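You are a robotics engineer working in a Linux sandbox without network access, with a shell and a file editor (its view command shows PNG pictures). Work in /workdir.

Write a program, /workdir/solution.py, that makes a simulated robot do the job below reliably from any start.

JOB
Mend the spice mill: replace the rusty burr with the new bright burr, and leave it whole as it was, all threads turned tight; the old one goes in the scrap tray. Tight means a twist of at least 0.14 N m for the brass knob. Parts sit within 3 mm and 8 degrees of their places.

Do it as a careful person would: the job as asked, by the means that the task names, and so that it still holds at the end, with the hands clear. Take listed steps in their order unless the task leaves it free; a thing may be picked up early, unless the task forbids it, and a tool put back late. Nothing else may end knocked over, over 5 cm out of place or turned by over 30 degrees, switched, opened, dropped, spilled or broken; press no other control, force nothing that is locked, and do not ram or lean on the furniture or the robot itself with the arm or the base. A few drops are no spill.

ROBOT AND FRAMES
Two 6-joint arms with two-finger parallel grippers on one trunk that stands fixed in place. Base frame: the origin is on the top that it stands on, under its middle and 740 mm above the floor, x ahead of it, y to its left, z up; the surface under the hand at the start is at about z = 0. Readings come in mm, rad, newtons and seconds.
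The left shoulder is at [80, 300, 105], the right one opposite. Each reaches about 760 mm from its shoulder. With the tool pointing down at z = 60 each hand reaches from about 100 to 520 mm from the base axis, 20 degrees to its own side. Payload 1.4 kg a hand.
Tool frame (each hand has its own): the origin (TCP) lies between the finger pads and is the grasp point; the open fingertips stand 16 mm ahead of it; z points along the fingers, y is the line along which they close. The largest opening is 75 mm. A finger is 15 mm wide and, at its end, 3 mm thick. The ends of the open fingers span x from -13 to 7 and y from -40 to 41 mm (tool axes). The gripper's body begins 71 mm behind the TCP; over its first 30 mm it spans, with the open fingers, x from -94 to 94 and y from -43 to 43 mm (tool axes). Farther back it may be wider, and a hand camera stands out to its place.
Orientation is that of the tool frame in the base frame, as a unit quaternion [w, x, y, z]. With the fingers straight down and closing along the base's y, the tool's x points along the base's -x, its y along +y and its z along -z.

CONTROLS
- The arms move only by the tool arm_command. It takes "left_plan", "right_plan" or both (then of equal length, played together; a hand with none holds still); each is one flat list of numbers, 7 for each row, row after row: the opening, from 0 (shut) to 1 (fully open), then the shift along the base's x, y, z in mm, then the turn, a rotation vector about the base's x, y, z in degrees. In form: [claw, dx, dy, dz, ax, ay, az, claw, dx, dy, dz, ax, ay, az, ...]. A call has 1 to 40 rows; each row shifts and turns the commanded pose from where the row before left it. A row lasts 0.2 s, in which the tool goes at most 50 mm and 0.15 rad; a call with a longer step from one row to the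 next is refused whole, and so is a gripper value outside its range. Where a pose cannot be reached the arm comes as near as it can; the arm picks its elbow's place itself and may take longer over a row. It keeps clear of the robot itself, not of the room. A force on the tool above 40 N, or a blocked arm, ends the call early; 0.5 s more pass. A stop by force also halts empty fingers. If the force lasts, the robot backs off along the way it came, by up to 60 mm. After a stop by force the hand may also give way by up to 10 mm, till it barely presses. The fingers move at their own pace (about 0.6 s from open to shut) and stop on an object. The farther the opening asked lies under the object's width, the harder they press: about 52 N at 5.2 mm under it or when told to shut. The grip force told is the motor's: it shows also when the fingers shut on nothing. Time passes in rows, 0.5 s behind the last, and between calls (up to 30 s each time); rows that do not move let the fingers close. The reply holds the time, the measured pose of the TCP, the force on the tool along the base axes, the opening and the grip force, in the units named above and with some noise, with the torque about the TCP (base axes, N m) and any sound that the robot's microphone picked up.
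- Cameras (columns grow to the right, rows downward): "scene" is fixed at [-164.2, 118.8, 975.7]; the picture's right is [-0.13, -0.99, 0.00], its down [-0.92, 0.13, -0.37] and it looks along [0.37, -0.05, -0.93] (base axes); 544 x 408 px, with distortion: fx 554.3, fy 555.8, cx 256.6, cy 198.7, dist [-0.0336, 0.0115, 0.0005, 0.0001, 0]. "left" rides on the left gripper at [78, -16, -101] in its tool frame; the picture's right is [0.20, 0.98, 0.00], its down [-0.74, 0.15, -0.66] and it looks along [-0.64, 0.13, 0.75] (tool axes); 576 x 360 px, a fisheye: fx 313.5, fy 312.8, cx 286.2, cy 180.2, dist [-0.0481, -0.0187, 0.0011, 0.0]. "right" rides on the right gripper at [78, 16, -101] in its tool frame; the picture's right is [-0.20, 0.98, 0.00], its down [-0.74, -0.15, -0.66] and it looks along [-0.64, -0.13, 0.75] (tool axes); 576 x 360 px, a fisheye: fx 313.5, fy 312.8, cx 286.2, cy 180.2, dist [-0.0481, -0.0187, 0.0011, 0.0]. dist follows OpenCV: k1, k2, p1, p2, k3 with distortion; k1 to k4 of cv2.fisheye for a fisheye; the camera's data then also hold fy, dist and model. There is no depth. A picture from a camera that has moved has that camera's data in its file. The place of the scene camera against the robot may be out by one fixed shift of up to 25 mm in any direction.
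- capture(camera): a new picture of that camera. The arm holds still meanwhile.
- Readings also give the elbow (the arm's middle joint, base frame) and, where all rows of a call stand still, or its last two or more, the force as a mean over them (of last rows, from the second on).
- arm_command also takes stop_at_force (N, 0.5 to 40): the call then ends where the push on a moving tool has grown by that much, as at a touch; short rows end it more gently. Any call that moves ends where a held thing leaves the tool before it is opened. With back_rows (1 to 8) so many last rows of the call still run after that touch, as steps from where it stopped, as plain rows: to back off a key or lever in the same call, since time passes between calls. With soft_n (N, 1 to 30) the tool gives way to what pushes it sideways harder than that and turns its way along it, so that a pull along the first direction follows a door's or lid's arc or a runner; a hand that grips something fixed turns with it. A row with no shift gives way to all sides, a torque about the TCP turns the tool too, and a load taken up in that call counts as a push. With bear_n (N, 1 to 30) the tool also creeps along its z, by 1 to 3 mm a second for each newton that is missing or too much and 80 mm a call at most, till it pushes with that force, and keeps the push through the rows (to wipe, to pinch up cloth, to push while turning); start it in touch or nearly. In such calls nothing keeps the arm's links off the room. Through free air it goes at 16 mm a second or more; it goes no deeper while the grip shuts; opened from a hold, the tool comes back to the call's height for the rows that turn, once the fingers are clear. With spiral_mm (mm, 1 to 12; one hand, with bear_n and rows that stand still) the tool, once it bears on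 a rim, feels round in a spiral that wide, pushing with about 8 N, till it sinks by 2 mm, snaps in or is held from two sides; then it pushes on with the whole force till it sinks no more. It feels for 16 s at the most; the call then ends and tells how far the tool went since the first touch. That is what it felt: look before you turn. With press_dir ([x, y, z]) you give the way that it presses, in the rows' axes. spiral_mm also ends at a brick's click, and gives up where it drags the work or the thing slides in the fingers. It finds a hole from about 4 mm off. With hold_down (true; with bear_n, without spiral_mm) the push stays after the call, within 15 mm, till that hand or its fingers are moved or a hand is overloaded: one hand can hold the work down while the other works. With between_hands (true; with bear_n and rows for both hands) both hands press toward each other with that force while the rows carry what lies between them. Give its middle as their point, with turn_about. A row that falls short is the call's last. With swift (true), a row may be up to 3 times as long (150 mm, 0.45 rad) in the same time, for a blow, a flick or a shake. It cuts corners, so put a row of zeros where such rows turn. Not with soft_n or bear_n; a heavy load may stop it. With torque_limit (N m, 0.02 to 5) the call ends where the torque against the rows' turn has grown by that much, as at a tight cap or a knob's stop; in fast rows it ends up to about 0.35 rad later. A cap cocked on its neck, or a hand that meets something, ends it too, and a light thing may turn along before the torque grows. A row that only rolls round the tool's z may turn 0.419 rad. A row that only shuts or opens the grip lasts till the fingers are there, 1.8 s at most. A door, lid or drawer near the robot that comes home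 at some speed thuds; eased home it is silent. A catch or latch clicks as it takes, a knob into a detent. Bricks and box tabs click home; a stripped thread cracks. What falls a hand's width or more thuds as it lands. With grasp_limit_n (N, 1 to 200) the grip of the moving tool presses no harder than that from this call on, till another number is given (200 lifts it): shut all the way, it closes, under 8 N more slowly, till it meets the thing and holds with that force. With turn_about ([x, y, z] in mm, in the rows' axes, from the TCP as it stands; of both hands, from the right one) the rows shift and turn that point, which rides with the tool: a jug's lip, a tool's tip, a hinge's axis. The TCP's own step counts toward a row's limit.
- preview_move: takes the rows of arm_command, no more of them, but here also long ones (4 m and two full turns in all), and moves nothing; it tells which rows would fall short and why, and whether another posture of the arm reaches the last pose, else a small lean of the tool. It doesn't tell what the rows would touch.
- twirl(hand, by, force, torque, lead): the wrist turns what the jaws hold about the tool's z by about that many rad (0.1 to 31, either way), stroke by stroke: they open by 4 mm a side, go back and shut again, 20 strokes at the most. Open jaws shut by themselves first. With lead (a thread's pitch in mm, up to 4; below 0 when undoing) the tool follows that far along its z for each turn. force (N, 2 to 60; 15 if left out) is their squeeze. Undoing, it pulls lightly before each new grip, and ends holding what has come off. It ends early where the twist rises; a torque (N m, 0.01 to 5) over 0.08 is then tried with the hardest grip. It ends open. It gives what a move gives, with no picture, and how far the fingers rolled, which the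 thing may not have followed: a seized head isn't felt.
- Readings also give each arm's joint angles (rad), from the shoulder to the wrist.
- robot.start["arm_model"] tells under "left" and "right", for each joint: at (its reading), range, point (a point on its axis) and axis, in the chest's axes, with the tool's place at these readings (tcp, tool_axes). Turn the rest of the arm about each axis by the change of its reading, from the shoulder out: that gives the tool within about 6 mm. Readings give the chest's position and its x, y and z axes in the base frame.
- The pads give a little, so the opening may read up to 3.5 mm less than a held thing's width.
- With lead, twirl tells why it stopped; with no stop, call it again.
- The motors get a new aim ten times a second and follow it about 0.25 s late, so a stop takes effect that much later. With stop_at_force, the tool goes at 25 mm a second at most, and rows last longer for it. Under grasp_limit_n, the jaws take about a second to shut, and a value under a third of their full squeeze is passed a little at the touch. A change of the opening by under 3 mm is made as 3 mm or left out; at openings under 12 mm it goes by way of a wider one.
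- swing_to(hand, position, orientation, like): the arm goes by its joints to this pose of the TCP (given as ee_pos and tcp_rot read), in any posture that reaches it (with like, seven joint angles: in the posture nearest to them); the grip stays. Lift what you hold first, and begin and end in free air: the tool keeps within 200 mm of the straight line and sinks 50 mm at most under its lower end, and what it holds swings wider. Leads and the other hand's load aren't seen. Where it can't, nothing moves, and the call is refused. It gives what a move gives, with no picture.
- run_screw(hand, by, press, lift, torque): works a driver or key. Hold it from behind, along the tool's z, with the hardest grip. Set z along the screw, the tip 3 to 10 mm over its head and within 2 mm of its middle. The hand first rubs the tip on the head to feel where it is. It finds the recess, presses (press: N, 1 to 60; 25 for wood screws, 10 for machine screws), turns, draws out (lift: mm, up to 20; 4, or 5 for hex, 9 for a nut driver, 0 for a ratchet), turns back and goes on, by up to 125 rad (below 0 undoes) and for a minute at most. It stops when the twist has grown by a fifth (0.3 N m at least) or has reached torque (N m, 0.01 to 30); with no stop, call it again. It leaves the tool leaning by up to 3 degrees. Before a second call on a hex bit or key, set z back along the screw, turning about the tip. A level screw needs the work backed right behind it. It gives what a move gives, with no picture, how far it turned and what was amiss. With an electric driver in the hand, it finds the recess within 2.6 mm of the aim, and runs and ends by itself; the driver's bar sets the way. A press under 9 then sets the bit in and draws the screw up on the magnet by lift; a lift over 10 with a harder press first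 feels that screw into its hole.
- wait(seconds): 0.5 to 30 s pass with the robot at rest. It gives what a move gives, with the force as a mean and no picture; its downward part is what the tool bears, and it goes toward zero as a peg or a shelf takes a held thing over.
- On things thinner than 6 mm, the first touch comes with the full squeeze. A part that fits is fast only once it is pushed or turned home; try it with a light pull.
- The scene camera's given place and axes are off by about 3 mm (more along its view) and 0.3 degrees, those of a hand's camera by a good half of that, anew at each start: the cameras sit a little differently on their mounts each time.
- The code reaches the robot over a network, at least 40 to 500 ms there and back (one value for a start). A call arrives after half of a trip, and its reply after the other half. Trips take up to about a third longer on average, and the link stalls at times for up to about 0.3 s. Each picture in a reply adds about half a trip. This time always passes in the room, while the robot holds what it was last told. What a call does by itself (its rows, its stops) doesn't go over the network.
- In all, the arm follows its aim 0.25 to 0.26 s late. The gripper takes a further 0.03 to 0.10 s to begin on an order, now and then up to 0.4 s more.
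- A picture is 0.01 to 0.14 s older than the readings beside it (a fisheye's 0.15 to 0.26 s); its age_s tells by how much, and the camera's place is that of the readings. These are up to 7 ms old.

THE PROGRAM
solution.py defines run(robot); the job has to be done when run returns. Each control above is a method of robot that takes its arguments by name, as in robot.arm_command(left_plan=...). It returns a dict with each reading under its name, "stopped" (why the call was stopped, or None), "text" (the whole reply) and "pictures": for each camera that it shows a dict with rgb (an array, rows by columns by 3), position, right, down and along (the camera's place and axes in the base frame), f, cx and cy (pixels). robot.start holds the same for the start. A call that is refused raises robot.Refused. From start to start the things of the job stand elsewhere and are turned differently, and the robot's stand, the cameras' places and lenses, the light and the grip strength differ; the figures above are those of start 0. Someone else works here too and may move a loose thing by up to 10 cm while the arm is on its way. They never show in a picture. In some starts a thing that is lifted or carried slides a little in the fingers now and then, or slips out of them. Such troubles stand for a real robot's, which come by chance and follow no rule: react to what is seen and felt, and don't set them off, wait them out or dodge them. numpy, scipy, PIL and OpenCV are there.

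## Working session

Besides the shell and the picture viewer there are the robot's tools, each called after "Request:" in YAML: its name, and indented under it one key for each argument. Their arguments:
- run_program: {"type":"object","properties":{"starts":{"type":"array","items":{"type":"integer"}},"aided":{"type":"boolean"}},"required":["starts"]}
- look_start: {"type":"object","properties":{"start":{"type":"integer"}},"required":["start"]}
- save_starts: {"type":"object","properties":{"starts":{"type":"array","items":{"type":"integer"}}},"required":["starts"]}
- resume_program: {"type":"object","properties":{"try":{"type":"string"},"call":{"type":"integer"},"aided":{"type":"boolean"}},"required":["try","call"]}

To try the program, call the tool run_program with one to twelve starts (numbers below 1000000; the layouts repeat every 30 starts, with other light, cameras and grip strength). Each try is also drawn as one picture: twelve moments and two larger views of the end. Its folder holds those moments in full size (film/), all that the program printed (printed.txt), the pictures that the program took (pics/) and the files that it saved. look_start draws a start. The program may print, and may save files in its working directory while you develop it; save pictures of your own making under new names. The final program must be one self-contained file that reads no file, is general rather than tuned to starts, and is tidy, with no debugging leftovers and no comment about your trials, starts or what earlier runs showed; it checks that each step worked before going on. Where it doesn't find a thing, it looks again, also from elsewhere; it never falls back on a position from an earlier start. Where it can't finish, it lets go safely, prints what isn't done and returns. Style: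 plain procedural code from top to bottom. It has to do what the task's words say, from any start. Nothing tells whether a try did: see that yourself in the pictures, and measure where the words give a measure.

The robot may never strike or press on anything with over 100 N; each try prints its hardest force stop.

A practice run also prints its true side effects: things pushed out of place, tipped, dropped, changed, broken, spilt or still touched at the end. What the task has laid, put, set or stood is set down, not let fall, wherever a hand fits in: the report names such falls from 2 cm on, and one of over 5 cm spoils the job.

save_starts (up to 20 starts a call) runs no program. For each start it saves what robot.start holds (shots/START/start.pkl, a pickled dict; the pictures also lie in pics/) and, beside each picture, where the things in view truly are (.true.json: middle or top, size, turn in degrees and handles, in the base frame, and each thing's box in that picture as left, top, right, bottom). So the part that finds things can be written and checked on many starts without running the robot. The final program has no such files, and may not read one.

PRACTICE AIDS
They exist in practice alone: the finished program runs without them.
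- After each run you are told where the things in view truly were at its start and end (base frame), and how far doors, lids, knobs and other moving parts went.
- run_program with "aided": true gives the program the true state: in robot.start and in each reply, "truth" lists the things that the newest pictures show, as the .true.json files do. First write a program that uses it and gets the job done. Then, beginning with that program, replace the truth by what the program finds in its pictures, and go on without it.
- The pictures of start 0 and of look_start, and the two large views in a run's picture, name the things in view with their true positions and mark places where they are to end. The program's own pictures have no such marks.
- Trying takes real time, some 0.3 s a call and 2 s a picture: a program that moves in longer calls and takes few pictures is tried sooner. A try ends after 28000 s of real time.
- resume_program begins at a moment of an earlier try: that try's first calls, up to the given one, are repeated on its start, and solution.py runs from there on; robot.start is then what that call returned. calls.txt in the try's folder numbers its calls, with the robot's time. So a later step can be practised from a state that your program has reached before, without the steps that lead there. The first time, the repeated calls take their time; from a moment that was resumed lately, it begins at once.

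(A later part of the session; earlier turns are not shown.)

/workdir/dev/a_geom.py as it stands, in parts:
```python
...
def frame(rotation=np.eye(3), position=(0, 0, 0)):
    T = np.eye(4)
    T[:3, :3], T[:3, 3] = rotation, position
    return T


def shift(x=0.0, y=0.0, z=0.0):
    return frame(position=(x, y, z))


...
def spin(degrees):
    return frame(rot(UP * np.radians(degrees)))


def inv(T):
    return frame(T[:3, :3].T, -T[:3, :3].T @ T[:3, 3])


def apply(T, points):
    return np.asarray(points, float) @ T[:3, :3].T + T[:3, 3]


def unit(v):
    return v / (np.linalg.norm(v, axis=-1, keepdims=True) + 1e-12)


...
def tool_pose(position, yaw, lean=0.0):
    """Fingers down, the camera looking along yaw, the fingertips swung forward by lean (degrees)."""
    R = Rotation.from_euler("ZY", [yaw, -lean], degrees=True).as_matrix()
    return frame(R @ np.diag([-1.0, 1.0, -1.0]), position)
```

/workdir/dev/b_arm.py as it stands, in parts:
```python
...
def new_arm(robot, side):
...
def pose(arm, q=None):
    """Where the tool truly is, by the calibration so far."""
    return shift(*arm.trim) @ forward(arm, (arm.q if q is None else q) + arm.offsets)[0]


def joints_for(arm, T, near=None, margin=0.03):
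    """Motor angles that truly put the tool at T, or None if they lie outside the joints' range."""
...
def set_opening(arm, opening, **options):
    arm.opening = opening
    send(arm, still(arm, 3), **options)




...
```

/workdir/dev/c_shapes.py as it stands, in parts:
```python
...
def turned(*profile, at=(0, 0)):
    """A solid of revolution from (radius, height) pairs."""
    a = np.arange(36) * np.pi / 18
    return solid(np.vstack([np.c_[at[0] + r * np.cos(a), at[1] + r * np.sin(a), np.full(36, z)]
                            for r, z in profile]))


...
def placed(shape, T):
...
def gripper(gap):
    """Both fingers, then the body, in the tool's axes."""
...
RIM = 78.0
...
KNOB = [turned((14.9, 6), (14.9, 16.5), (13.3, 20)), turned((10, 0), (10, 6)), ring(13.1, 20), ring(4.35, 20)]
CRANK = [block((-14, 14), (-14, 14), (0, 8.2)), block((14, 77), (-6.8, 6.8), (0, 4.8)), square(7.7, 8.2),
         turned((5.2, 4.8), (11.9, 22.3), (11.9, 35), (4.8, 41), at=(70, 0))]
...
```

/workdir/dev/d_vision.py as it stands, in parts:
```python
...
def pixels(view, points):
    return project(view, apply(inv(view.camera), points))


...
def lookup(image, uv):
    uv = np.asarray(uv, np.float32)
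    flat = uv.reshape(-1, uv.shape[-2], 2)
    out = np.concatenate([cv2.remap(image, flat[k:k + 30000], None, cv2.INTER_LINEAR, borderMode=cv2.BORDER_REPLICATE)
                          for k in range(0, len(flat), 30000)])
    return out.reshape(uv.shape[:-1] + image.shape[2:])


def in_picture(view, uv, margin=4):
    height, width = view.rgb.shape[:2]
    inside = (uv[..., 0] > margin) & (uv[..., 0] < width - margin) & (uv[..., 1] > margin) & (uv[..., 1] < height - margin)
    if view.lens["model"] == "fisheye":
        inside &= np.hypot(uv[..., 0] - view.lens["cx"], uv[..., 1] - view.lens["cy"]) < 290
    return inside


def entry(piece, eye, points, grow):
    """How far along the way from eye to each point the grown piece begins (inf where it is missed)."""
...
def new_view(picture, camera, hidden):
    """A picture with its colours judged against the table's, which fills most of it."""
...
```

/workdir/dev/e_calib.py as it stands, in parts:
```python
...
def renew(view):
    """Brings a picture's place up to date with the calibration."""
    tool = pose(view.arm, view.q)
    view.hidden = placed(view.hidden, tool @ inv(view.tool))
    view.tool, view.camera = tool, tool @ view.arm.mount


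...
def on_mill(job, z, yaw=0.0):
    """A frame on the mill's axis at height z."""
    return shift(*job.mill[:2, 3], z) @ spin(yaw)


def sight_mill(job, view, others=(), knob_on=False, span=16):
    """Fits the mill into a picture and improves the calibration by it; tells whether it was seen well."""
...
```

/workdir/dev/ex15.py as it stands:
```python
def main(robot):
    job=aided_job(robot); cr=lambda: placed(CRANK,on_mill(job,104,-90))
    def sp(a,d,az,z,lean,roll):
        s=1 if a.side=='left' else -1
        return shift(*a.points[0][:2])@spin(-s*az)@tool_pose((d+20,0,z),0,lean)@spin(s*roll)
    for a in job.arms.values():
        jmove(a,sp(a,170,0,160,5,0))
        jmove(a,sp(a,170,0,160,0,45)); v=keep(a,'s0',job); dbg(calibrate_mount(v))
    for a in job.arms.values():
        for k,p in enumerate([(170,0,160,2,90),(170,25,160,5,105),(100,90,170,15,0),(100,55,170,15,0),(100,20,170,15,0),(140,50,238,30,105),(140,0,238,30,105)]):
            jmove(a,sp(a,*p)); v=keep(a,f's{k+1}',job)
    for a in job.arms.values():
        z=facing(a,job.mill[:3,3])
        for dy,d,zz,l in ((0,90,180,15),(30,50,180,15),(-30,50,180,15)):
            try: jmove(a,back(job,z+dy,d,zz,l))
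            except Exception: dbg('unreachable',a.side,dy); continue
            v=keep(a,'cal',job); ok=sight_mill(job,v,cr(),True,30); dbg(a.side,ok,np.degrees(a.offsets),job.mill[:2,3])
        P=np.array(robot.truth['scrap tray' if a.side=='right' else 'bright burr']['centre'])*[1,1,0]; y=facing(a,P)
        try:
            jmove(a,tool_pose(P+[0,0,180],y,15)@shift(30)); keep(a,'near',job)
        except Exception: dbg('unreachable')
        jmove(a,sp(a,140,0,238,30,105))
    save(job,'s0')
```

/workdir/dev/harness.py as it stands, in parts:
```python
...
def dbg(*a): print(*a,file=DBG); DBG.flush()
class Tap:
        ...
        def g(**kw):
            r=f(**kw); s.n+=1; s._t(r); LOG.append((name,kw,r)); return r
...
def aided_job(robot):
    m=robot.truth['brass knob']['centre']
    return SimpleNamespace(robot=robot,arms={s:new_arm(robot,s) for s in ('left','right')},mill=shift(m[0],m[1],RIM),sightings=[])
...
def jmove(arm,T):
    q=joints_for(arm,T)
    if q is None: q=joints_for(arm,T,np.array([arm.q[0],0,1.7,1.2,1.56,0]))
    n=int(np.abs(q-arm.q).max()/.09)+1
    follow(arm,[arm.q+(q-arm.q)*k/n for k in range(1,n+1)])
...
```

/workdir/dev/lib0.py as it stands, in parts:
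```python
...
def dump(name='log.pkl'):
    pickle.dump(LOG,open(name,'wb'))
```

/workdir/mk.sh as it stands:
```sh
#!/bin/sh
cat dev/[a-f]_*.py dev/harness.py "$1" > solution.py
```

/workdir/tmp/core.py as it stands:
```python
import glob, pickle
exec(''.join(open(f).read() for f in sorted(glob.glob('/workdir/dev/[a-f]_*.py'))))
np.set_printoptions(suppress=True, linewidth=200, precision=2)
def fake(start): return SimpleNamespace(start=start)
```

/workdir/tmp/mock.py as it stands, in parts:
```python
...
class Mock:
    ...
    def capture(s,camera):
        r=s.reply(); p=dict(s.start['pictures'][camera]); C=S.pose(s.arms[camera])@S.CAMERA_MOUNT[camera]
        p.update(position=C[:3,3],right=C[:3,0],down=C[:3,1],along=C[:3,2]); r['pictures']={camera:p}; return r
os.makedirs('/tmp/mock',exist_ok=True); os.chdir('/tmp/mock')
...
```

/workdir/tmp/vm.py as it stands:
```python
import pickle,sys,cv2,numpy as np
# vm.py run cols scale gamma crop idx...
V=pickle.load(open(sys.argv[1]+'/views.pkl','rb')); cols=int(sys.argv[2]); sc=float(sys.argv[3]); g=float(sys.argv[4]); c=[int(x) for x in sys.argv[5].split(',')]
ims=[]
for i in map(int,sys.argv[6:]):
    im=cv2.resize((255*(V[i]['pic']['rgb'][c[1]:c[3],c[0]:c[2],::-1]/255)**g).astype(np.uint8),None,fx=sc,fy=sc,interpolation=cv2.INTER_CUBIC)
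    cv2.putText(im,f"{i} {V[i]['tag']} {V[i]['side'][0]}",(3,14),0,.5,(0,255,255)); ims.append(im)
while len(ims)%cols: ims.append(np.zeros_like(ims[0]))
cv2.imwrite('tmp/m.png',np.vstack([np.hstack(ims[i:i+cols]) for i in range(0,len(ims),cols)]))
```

```bash
cd /workdir; python3 tmp/vm.py runs/022_start25 4 0.7 0.8 0,0,576,360 2 3 4 5 6 7 8 9 10 11 12 13 14 15 16 19 20 23; for s in 0 1 2 10 15 20 25; do grep -E '^(left|right)' runs/022_start$s/dbg.txt | sed -n '3p;6p'; done
```

```text
left True [-0.    1.1   0.26  2.32  0.29  1.46] [125.48  71.81]
right True [ 2.79 -0.78  0.7  -4.    1.61 -0.41] [138.95  77.27]
left True [-0.02 -0.06  0.87  0.19  1.14  0.48] [236.79 -67.28]
right True [ 1.53  0.07  0.36  0.43  3.82 -1.36] [232.82 -72.17]
left True [-0.01  0.31 -0.14 -0.03 -0.29  0.71] [236.77  28.56]
right True [ 0.43 -0.44  0.77  1.09  1.67 -3.31] [232.    24.07]
left True [ 0.    0.37  0.13  0.18  1.25 -0.49] [188.   130.58]
right True [-1.02 -0.6   1.44 -0.02 -0.86  1.08] [187.03 128.7 ]
left True [-0.   -0.03  0.77  0.19  1.19 -0.65] [184.64  80.44]
right True [ 0.73 -0.11  0.37 -0.58  1.41 -1.35] [183.87  78.68]
left True [-0.01 -0.01  0.86  0.04  1.9   1.6 ] [187.78 -17.34]
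right True [ 1.    0.46 -0.01 -0.26  2.53 -2.3 ] [186.71 -21.12]
left True [-0.   -0.01  0.26 -0.93 -1.34 -0.56] [238.96  76.89]
right True [-1.54 -0.08  1.2   1.2  -1.53  3.68] [238.89  81.92]
```

View /workdir/tmp/m.png

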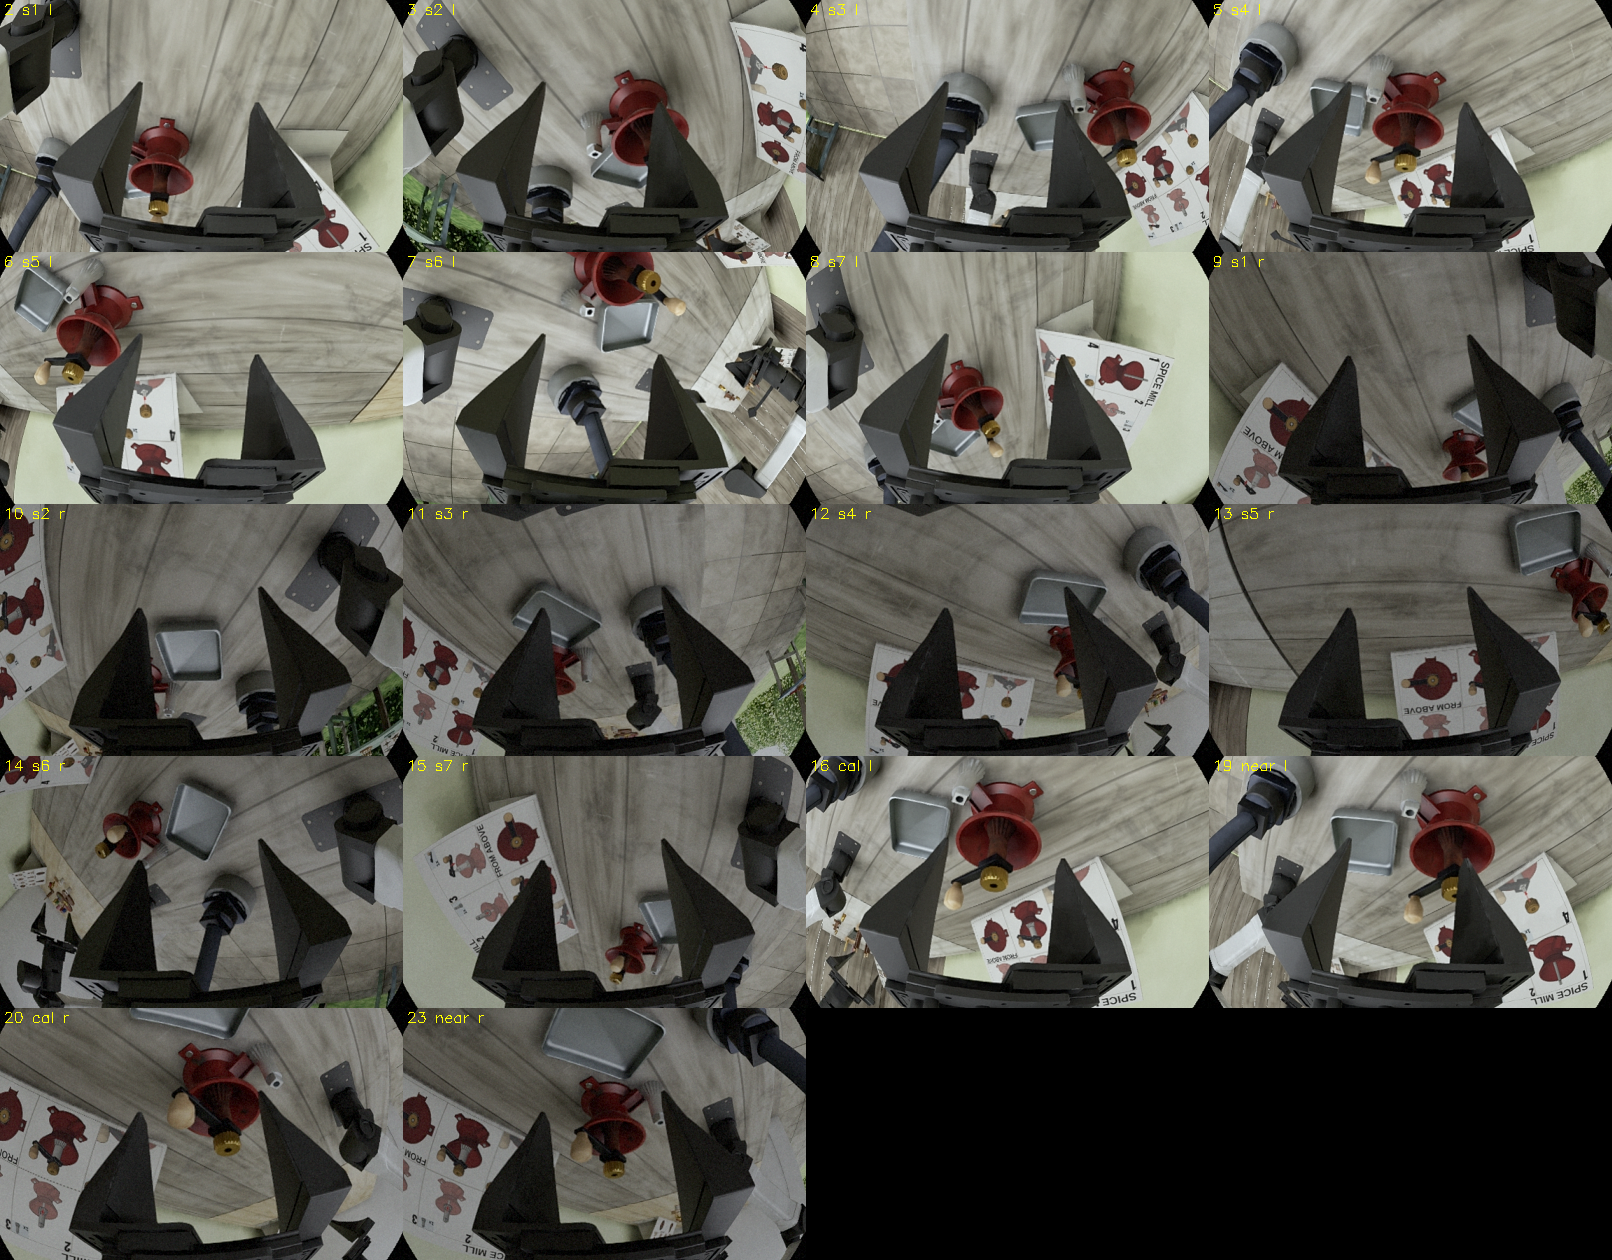

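```bash
cd /workdir; cat > tmp/data.py <<'E'
exec(open('/workdir/tmp/core.py').read())
def load(run):
    st,log=pickle.load(open(run+'/log.pkl','rb')); V=pickle.load(open(run+'/views.pkl','rb'))
    rb=fake(st); job=SimpleNamespace(robot=rb,arms={s:new_arm(rb,s) for s in('left','right')},sightings=[])
    views=[]
    for v in V:
        a=job.arms[v['side']]; a.mount=v['mount']; T=pose(a,v['q'])
        w=new_view(v['pic'],T@a.mount,placed(gripper(v['gap']),T)); w.arm,w.q,w.tool,w.tag,w.truth=a,v['q'],T,v['tag'],v['truth']; views.append(w)
    for w in views: renew(w)
    return job,views,V[-1]['truth']
def calibrated(run):
    job,views,tr=load(run); m=tr['brass knob']['centre']; job.mill=shift(m[0],m[1],RIM); ok=[]
    for w in [v for v in views if v.tag=='cal']+[v for v in views if v.tag!='cal']:
        w.arm.trim=np.zeros(3); renew(w); ok.append(int(sight_mill(job,w,placed(CRANK,on_mill(job,104,-90)),True,30)))
    for a in job.arms.values(): a.trim=np.zeros(3)
    for w in views: renew(w)
    return job,views,tr,ok
RUNS=sorted(glob.glob('/workdir/runs/022_*'),key=lambda d:int(d.split('start')[-1]))
E
cat > tmp/t2.py <<'E'
exec(open('/workdir/tmp/data.py').read())
rows=[];out={}
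for run in RUNS:
    job,views,tr,ok=calibrated(run); m=np.array(tr['brass knob']['centre'])
    print(run[-8:],ok,job.mill[:2,3]-m[:2],[np.degrees(a.offsets) for a in job.arms.values()])
    P=np.array(tr['bright burr']['centre']); ims=[]
    for w in views:
        uv=pixels(w,P)
        if in_picture(w,uv,15) and apply(inv(w.camera),P)[2]>0 and w.free[int(uv[1]),int(uv[0])]:
            im=cv2.resize(cv2.getRectSubPix(w.rgb,(64,64),tuple(uv)),None,fx=2.2,fy=2.2,interpolation=cv2.INTER_CUBIC)[:,:,::-1]
            im=np.ascontiguousarray(np.clip(im*130/np.median(im),0,255).astype(np.uint8)); cv2.putText(im,w.tag+w.arm.side[0],(2,10),0,.4,(0,255,255)); ims.append(im)
    ims=(ims+[np.zeros_like(ims[0])]*11)[:11]; rows.append(np.hstack(ims))
    out[run]=(job,views,tr)
cv2.imwrite('tmp/m.png',np.vstack(rows)); pickle.dump(out,open('/tmp/cal.pkl','wb'))
E
python3 tmp/t2.py
```

```text
2_start0 [1, 1, 1, 1, 1, 1, 1, 1, 0, 1, 1, 1, 1, 1, 0, 0, 0, 1, 1, 0, 1, 0, 1, 1] [-3.98  0.6 ] [array([-2.44, -0.31,  0.86,  2.96, -0.29,  3.36]), array([ 3.55,  0.06, -0.54, -3.58,  0.93,  0.68])]
2_start1 [1, 1, 1, 1, 1, 1, 1, 1, 0, 0, 0, 0, 1, 1, 0, 0, 1, 1, 1, 1, 1, 1, 1, 1] [-3.21 -3.18] [array([ 0.21,  1.05, -0.83,  0.86, -0.09, -0.39]), array([ 1.27, -0.11,  0.31,  0.61,  3.3 , -1.21])]
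2_start2 [1, 1, 1, 1, 1, 1, 1, 1, 0, 1, 1, 1, 1, 1, 1, 0, 0, 0, 1, 1, 1, 0, 1, 1] [-0.38 -2.71] [array([ 0.2 ,  0.52, -0.49,  0.09, -0.69,  0.84]), array([-0.15,  0.67, -0.53,  1.23,  0.96, -3.94])]
2_start5 [1, 1, 1, 1, 1, 1, 1, 1, 1, 1, 1, 1, 0, 0, 0, 0, 1, 1, 0, 1] [13.61  1.66] [array([ 0.25,  0.09, -0.35, -2.64,  1.72,  0.51]), array([-1.1 ,  0.03, -0.79, -2.3 , -0.74,  1.71])]
2_start8 [1, 1, 1, 1, 1, 0, 1, 1, 1, 1, 1, 0, 0, 0, 1, 0, 1, 1, 0] [ 8.66 -4.76] [array([ 2.95, -0.19, -0.61, -3.86,  0.56,  0.14]), array([-2.21,  0.76,  0.13,  1.92,  1.19, -0.09])]
_start10 [1, 1, 1, 1, 1, 1, 1, 1, 0, 1, 1, 1, 1, 1, 0, 0, 0, 1, 0, 0, 1, 0, 0, 1] [-0.76  3.36] [array([-0.34, -0.27,  0.27,  0.74,  0.6 , -0.08]), array([-0.73,  0.74, -0.51,  0.6 , -1.28,  2.37])]
_start15 [1, 1, 1, 1, 1, 1, 1, 1, 0, 1, 1, 1, 1, 1, 0, 0, 0, 1, 0, 1, 1, 0, 0, 1] [-1.42  2.69] [array([-0.58, -0.78,  1.08,  0.34,  0.58, -0.76]), array([ 0.63,  0.86, -0.83, -0.44,  0.9 , -1.28])]
_start20 [1, 1, 1, 1, 1, 1, 1, 1, 0, 0, 1, 1, 1, 1, 0, 0, 1, 1, 1, 1, 1, 0, 0, 1] [-3.47 -1.54] [array([0.63, 0.48, 0.17, 0.22, 1.12, 2.03]), array([ 1.14,  0.21, -0.03,  0.1 ,  1.57, -2.94])]
_start25 [1, 1, 1, 1, 1, 1, 1, 1, 1, 1, 1, 1, 1, 1, 1, 0, 0, 0, 0, 1, 1, 0, 1, 1] [6.38 3.27] [array([-1.65, -0.33,  0.23, -0.55, -1.96, -0.66]), array([-2.18,  1.12, -0.5 ,  1.85, -2.15,  4.57])]
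_start26 [1, 1, 1, 1, 1, 1, 1, 1, 0, 1, 1, 1, 1, 1, 0, 0, 0, 1, 1, 1, 1, 0, 0, 1] [1.4  3.64] [array([-2.59,  0.24,  0.21,  2.39, -0.18,  3.06]), array([ 1.74,  0.8 , -1.19, -1.46,  0.27, -2.64])]
```

View /workdir/tmp/m.png

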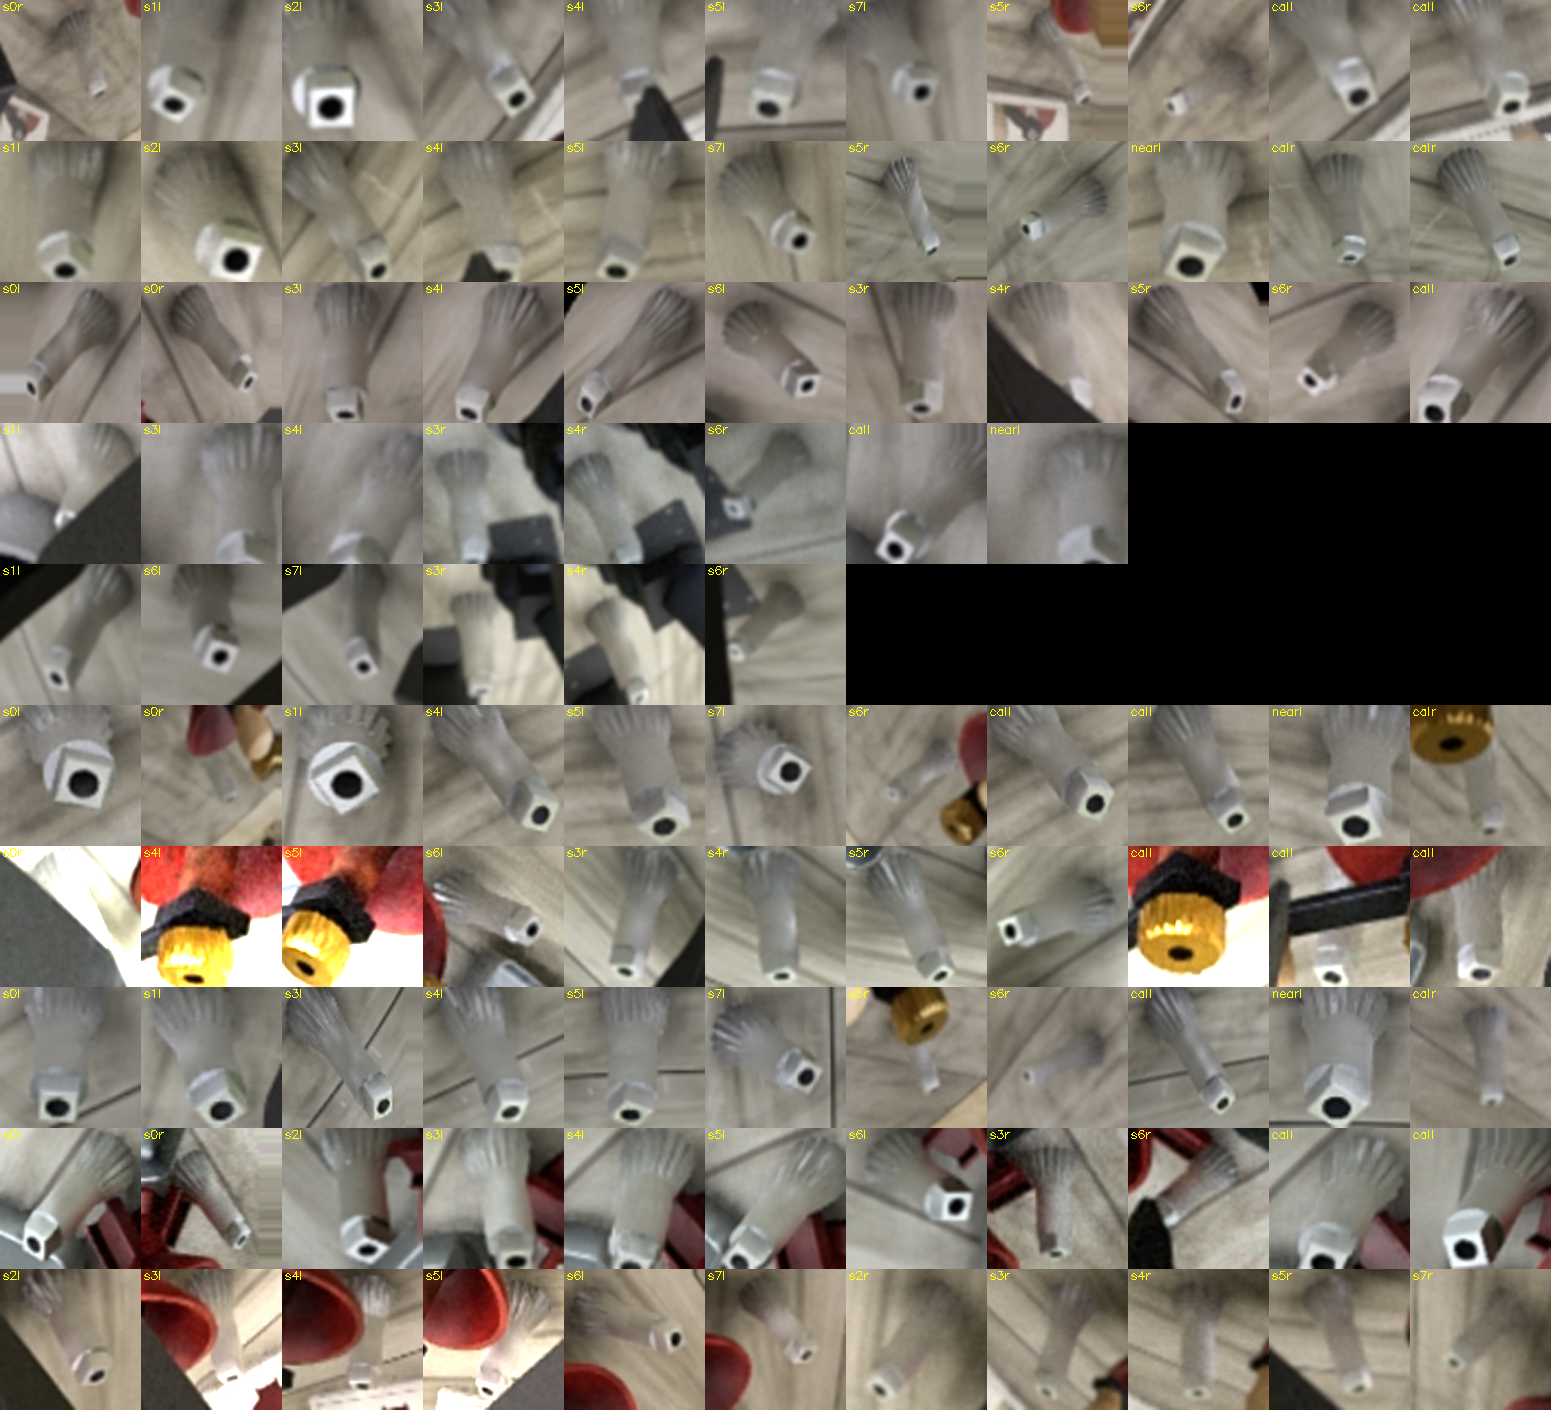

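```bash
cd /workdir; cat > dev/ex16.py <<'E'
def main(robot):
    job=aided_job(robot); a=job.arms['left']; out=[]
    jmove(a,tool_pose((280,280,230),0,30))
    for roll,gap in ((0,75),(90,75),(-90,75),(-90,30),(0,30)):
        T=tool_pose((400,-20,430),-45,70)@spin(roll)
        jmove(a,T); set_opening(a,gap); p=robot.capture(camera='scene' if robot.start.get('x') is None else 'left')['pictures']['scene']; out.append((pose(a),gap,p))
    pickle.dump(out,open('g.pkl','wb'))
E
./mk.sh dev/ex16.py; sed -i "s/r=s.reply(); p=dict(s.start\['pictures'\]\[camera\]); C=/r=s.reply(); p=dict(s.start['pictures'][camera])\n        if camera=='scene': r['pictures']={camera:p}; return r\n        C=/" tmp/mock.py; python3 tmp/mock.py 4 | tail
```

```text
(no output)
```

Request:
run_program:
  starts: [4]
  aided: true

```text
start 4: the program ran to its end; ended at 31 s after 16 calls; force stops 0; side effects: none; picture: runs/023_start4/film.png
truly, at the start (base frame, mm): bright burr middle [207.0, 135.0, 36.0], turned -97.0 degrees; mill crank middle [235.0, -5.0, 123.0], turned -90.0 degrees; brass knob middle [235.0, 30.0, 124.0], turned -90.0 degrees; rusty burr middle [235.0, 30.0, 78.0], turned -90.0 degrees; scrap tray top [185.0, -91.0, 4.0], turned -140.0 degrees; mill leaflet middle [562.0, 23.0, 133.0], turned -78.0 degrees; scrap tray middle [185.0, -91.0, 13.0], turned -140.0 degrees
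truly, at the end (base frame, mm): bright burr middle [207.0, 135.0, 36.0], turned -97.0 degrees; mill crank middle [235.0, -5.0, 123.0], turned -90.0 degrees; brass knob middle [235.0, 30.0, 124.0], turned -90.0 degrees; rusty burr middle [235.0, 30.0, 78.0], turned -90.0 degrees; scrap tray top [185.0, -91.0, 4.0], turned -140.0 degrees; scrap tray middle [185.0, -91.0, 13.0], turned -140.0 degrees; mill leaflet middle [562.0, 23.0, 133.0], turned -78.0 degrees
```

```bash
cd /workdir; cat > tmp/t3.py <<'E'
exec(open('/workdir/tmp/core.py').read())
G=pickle.load(open('runs/023_start4/g.pkl','rb')); ims=[]
for T,gap,p in G[:4]:
    v=SimpleNamespace(lens=p,rgb=p['rgb'],camera=frame(np.array([p['right'],p['down'],p['along']]).T,p['position']))
    eye=apply(inv(T),v.camera[:3,3]); print(eye)
    ax=0 if abs(eye[1])>abs(eye[0]) else 1
    u,w=np.meshgrid(np.arange(-130,130,.5),np.arange(-260,40,.5)); P=np.zeros(u.shape+(3,)); P[...,ax]=u; P[...,2]=w
    im=lookup((255*(p['rgb']/255.)**.6).astype(np.uint8),pixels(v,apply(T,P)))[:,:,::-1].copy()
    for k in range(-120,130,40): cv2.line(im,((k+130)*2,0),((k+130)*2,600),(0,200,200)); cv2.putText(im,'xy'[ax]+str(k),((k+130)*2+2,12),0,.4,(0,0,255))
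    for k in range(-240,40,40): cv2.line(im,(0,(k+260)*2),(520,(k+260)*2),(0,200,200)); cv2.putText(im,str(k),(2,(k+260)*2-2),0,.4,(0,0,255))
    ims.append(im)
cv2.imwrite('tmp/m.png',np.hstack(ims[:3]))
E
python3 tmp/t3.py
```

```text
[-452.04 -340.48 -323.36]
[-344.24  445.22 -339.33]
[ 343.9  -441.52 -329.03]
[ 347.32 -444.48 -343.93]
```

View /workdir/tmp/m.png

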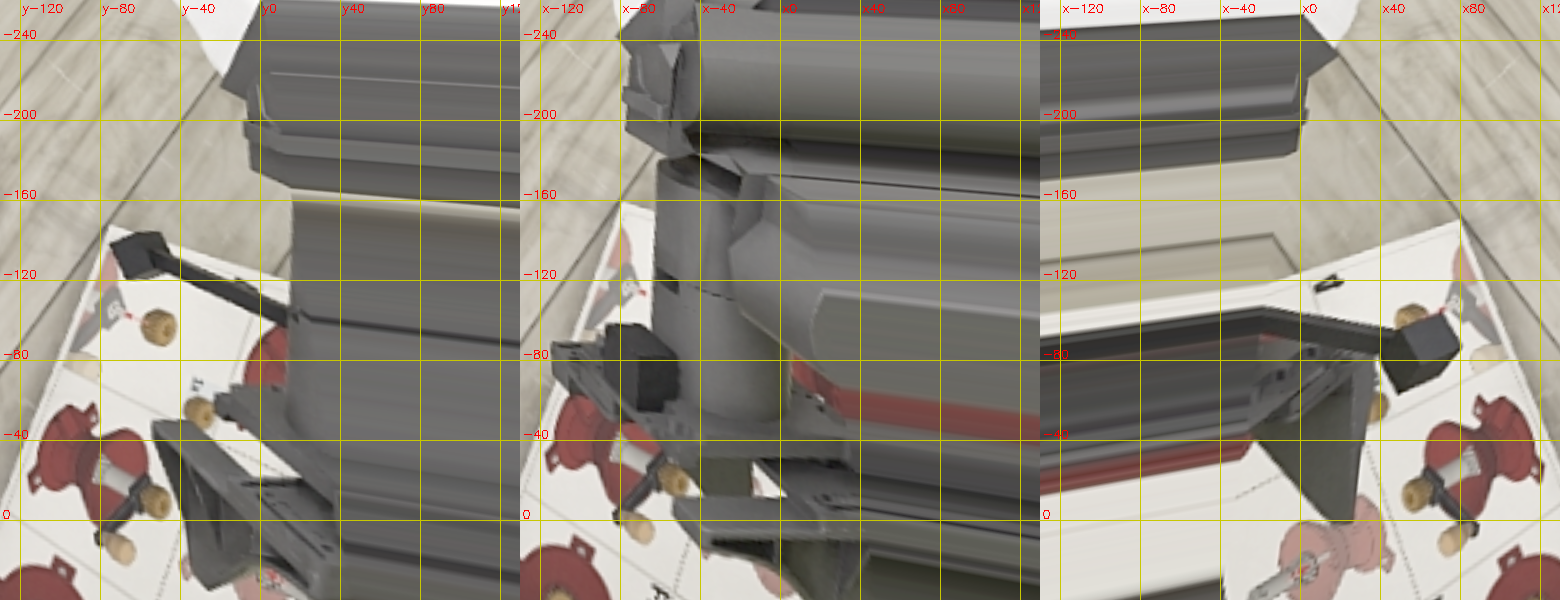

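```bash
cd /workdir; cat > dev/ex16.py <<'E'
def main(robot):
    job=aided_job(robot); a=job.arms['left']; out=[]
    jmove(a,tool_pose((280,280,230),0,30)); eye=np.array(robot.start['pictures']['scene']['position']); P=np.array([230,110,300.])
    los=unit(P-eye); z=unit(np.cross(los,np.cross([.3,-1,0],los))); y=np.cross(z,los)
    for roll,gap in ((0,75),(90,75),(-90,75),(0,30)):
        T=frame(np.c_[los,y,z],P+z*100)@spin(roll)
        if joints_for(a,T) is None: dbg('no',roll); continue
        jmove(a,T); set_opening(a,gap); p=robot.capture(camera='scene')['pictures']['scene']; out.append((pose(a),gap,p))
    pickle.dump(out,open('g.pkl','wb'))
E
./mk.sh dev/ex16.py;  python3 tmp/mock.py 4 | tail
```

```text
no -90
```

Request:
run_program:
  starts: [4]
  aided: true

```text
start 4: the program ran to its end; ended at 20 s after 10 calls; force stops 0; side effects: none; picture: runs/024_start4/film.png
truly, at the start (base frame, mm): bright burr middle [207.0, 135.0, 36.0], turned -97.0 degrees; mill crank middle [235.0, -5.0, 123.0], turned -90.0 degrees; brass knob middle [235.0, 30.0, 124.0], turned -90.0 degrees; rusty burr middle [235.0, 30.0, 78.0], turned -90.0 degrees; scrap tray top [185.0, -91.0, 4.0], turned -140.0 degrees; mill leaflet middle [562.0, 23.0, 133.0], turned -78.0 degrees; scrap tray middle [185.0, -91.0, 13.0], turned -140.0 degrees
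truly, at the end (base frame, mm): bright burr middle [207.0, 135.0, 36.0], turned -97.0 degrees; mill crank middle [235.0, -5.0, 123.0], turned -90.0 degrees; brass knob middle [235.0, 30.0, 124.0], turned -90.0 degrees; rusty burr middle [235.0, 30.0, 78.0], turned -90.0 degrees; scrap tray top [185.0, -91.0, 4.0], turned -140.0 degrees; scrap tray middle [185.0, -91.0, 13.0], turned -140.0 degrees; mill leaflet middle [562.0, 23.0, 133.0], turned -78.0 degrees
```

```bash
cd /workdir; sed -i 's/023_start4/024_start4/' tmp/t3.py; python3 tmp/t3.py
```

```text
[-737.8     1.16 -101.33]
[  1.11 737.23 -98.32]
[-741.25   -7.72 -107.21]
```

View /workdir/tmp/m.png

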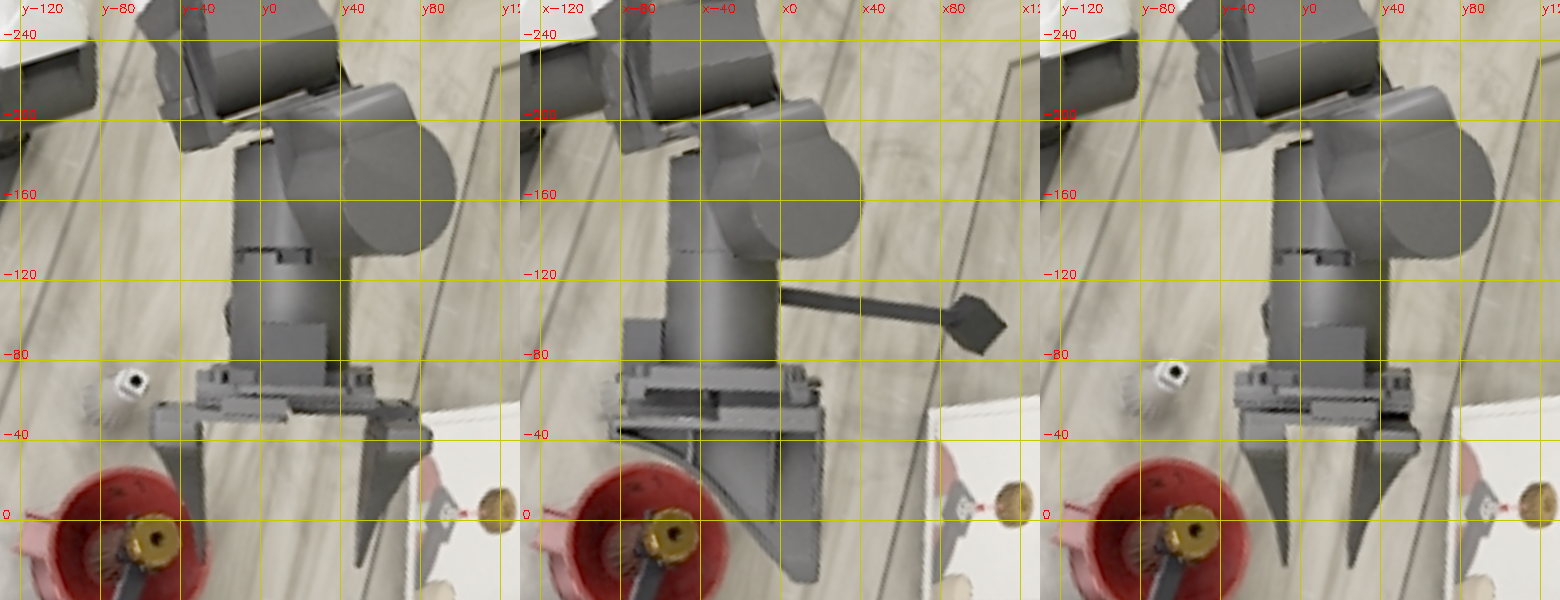

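```bash
cd /workdir; cat > tmp/t4.py <<'E'
exec(open('/workdir/tmp/data.py').read())
D=pickle.load(open('/tmp/cal.pkl','rb')); rows=[]
for run,(job,views,tr) in D.items():
    P=np.array(tr['scrap tray']['centre']); T=shift(*P[:2],25)@spin(tr['scrap tray']['yaw']); ims=[]
    u,w=np.meshgrid(np.arange(-100,100,1.25),np.arange(-85,85,1.25)); G=apply(T,np.dstack([u,w,0*u]))
    for v in views:
        uv=pixels(v,G); fr=lookup(v.free.astype(np.float32),uv)*in_picture(v,uv)
        if fr.mean()>.9 and apply(inv(v.camera),P)[2]>0:
            im=lookup(v.rgb,uv)[:,:,::-1]; im=np.clip(im*130/np.median(im),0,255).astype(np.uint8); cv2.putText(im,v.tag+v.arm.side[0],(2,10),0,.4,(0,255,255))
            y=np.clip(128-lookup(v.yellow,uv)*600,0,255).astype(np.uint8)
            ims.append((np.linalg.norm(v.camera[:3,3]-P),np.hstack([im,np.dstack([y]*3)])))
    ims=[i for _,i in sorted(ims,key=lambda a:a[0])][::2]
    rows.append(np.hstack((ims+[np.zeros((136,320,3),np.uint8)]*5)[:4]))
cv2.imwrite('tmp/m.png',np.vstack(rows))
E
python3 tmp/t4.py
```

```text
(no output)
```

View /workdir/tmp/m.png

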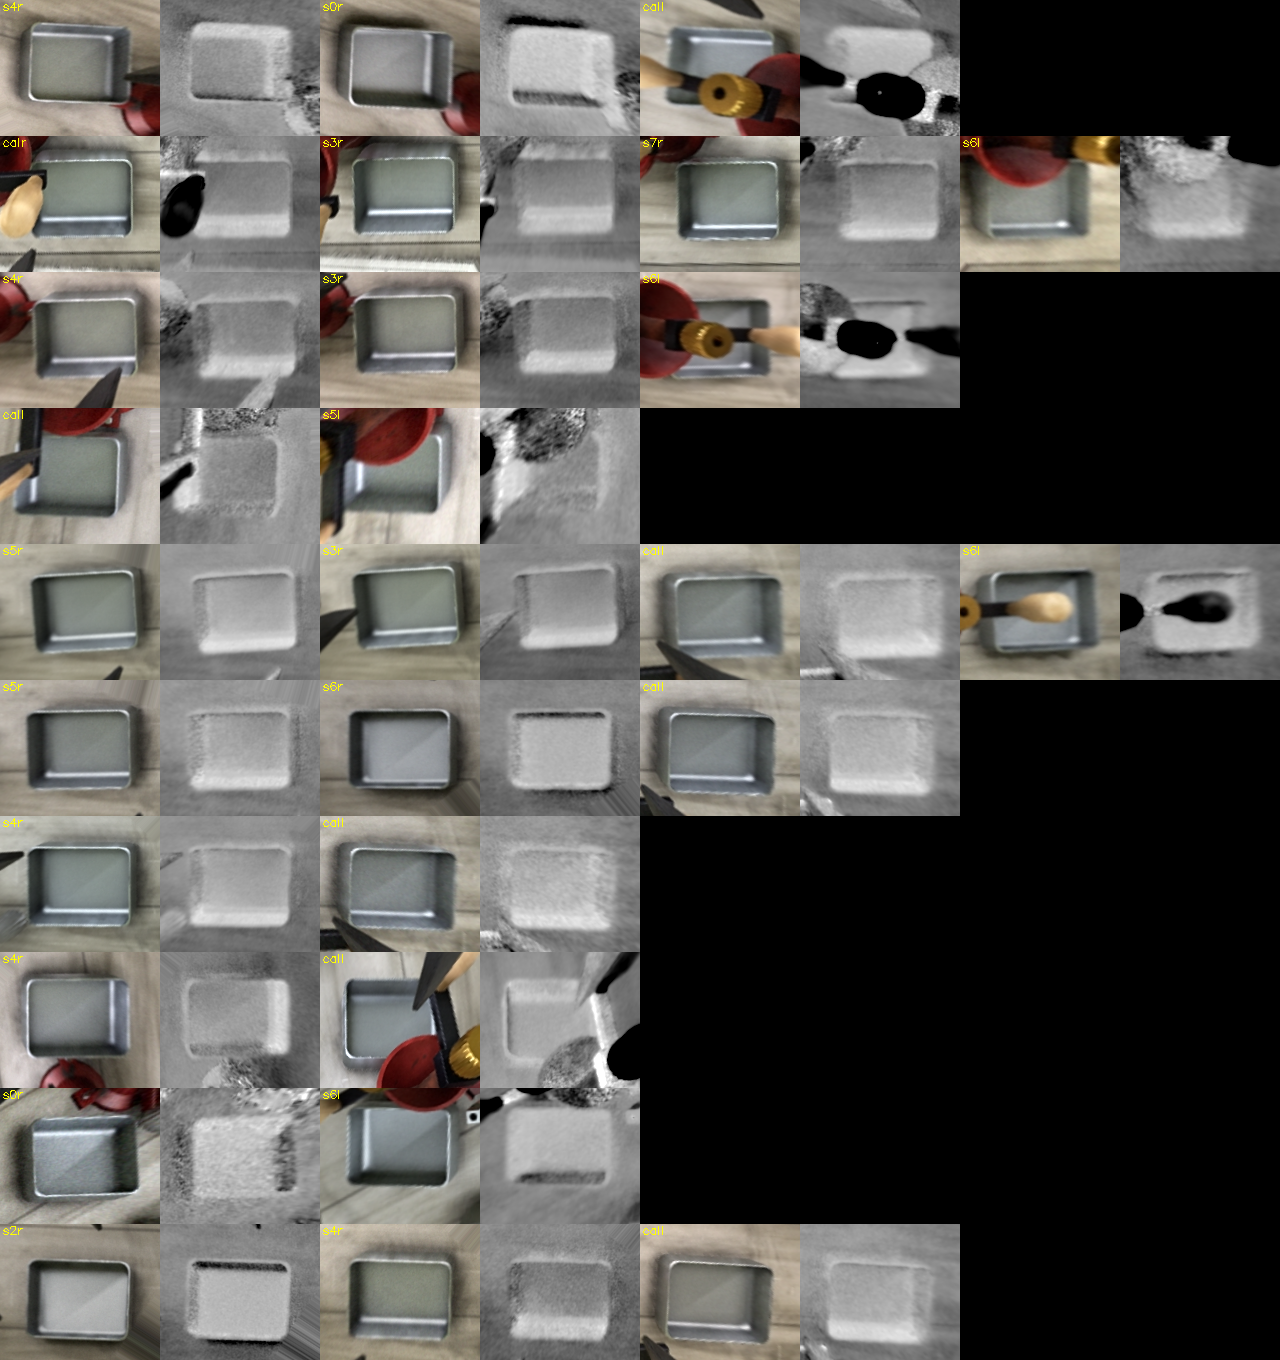

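```bash
cd /workdir; cat > tmp/t5.py <<'E'
exec(open('/workdir/tmp/data.py').read())
D=pickle.load(open('/tmp/cal.pkl','rb'))
def stats(v,shape,T,others):
    pts=np.vstack([p.corners.mean(0)+(p.corners-p.corners.mean(0))*s for p in shape for s in(.3,.6)]); W=apply(T,pts); uv=pixels(v,W); ok=in_picture(v,uv)
    for p in list(others)+v.hidden:
        if not p.mark: ok&=entry(p,v.camera[:3,3],W,3)>1
    if ok.sum()<10: return None
    return [np.median(lookup(c,uv[ok][None])) for c in(v.light,v.red,v.yellow)]
R={}
for run,(job,views,tr) in D.items():
    for v in views:
        if v.tag!='cal': continue
        sight_mill(job,v,placed(CRANK,on_mill(job,104,-90)),True); K=placed(KNOB,on_mill(job,114)); C=placed(CRANK,on_mill(job,104,-90))
        for n,s,T,o in(('knob',KNOB[:1],on_mill(job,114),[]),('handle',CRANK[3:],on_mill(job,104,-90),K),('arm',CRANK[1:2],on_mill(job,104,-90),K+C[3:]),('rust',[turned((11,45),(11,58))],on_mill(job,42),K+C),('mill',[turned((48,-3),(48,0))],job.mill,K+C)):
            r=stats(v,s,T,o)
            if r is not None: R.setdefault(n,[]).append(r)
for n,r in R.items(): print(n,len(r),np.percentile(r,[3,25,50,75,97],axis=0).T.round(2).tolist())
E
python3 tmp/t5.py; python3 tmp/vm.py runs/011_start4 4 0.69 0.8 0,0,576,360 13 14 26 27 29 31 41 42 44 45 48 49 50 51 17 30
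```

```text
knob 54 [[-0.91, -0.77, -0.67, -0.57, -0.4], [0.19, 0.21, 0.22, 0.25, 0.29], [0.67, 0.82, 0.84, 0.87, 0.91]]
handle 45 [[0.06, 0.18, 0.27, 0.33, 0.45], [0.07, 0.08, 0.1, 0.11, 0.14], [0.13, 0.16, 0.18, 0.2, 0.22]]
mill 54 [[-1.77, -1.71, -1.65, -1.55, -1.39], [0.63, 0.71, 0.81, 0.94, 1.09], [-0.07, -0.01, -0.0, 0.02, 0.06]]
arm 20 [[-1.62, -1.52, -1.44, -1.39, -1.25], [-0.07, -0.06, -0.05, -0.04, -0.01], [-0.08, -0.06, -0.03, 0.0, 0.04]]
```

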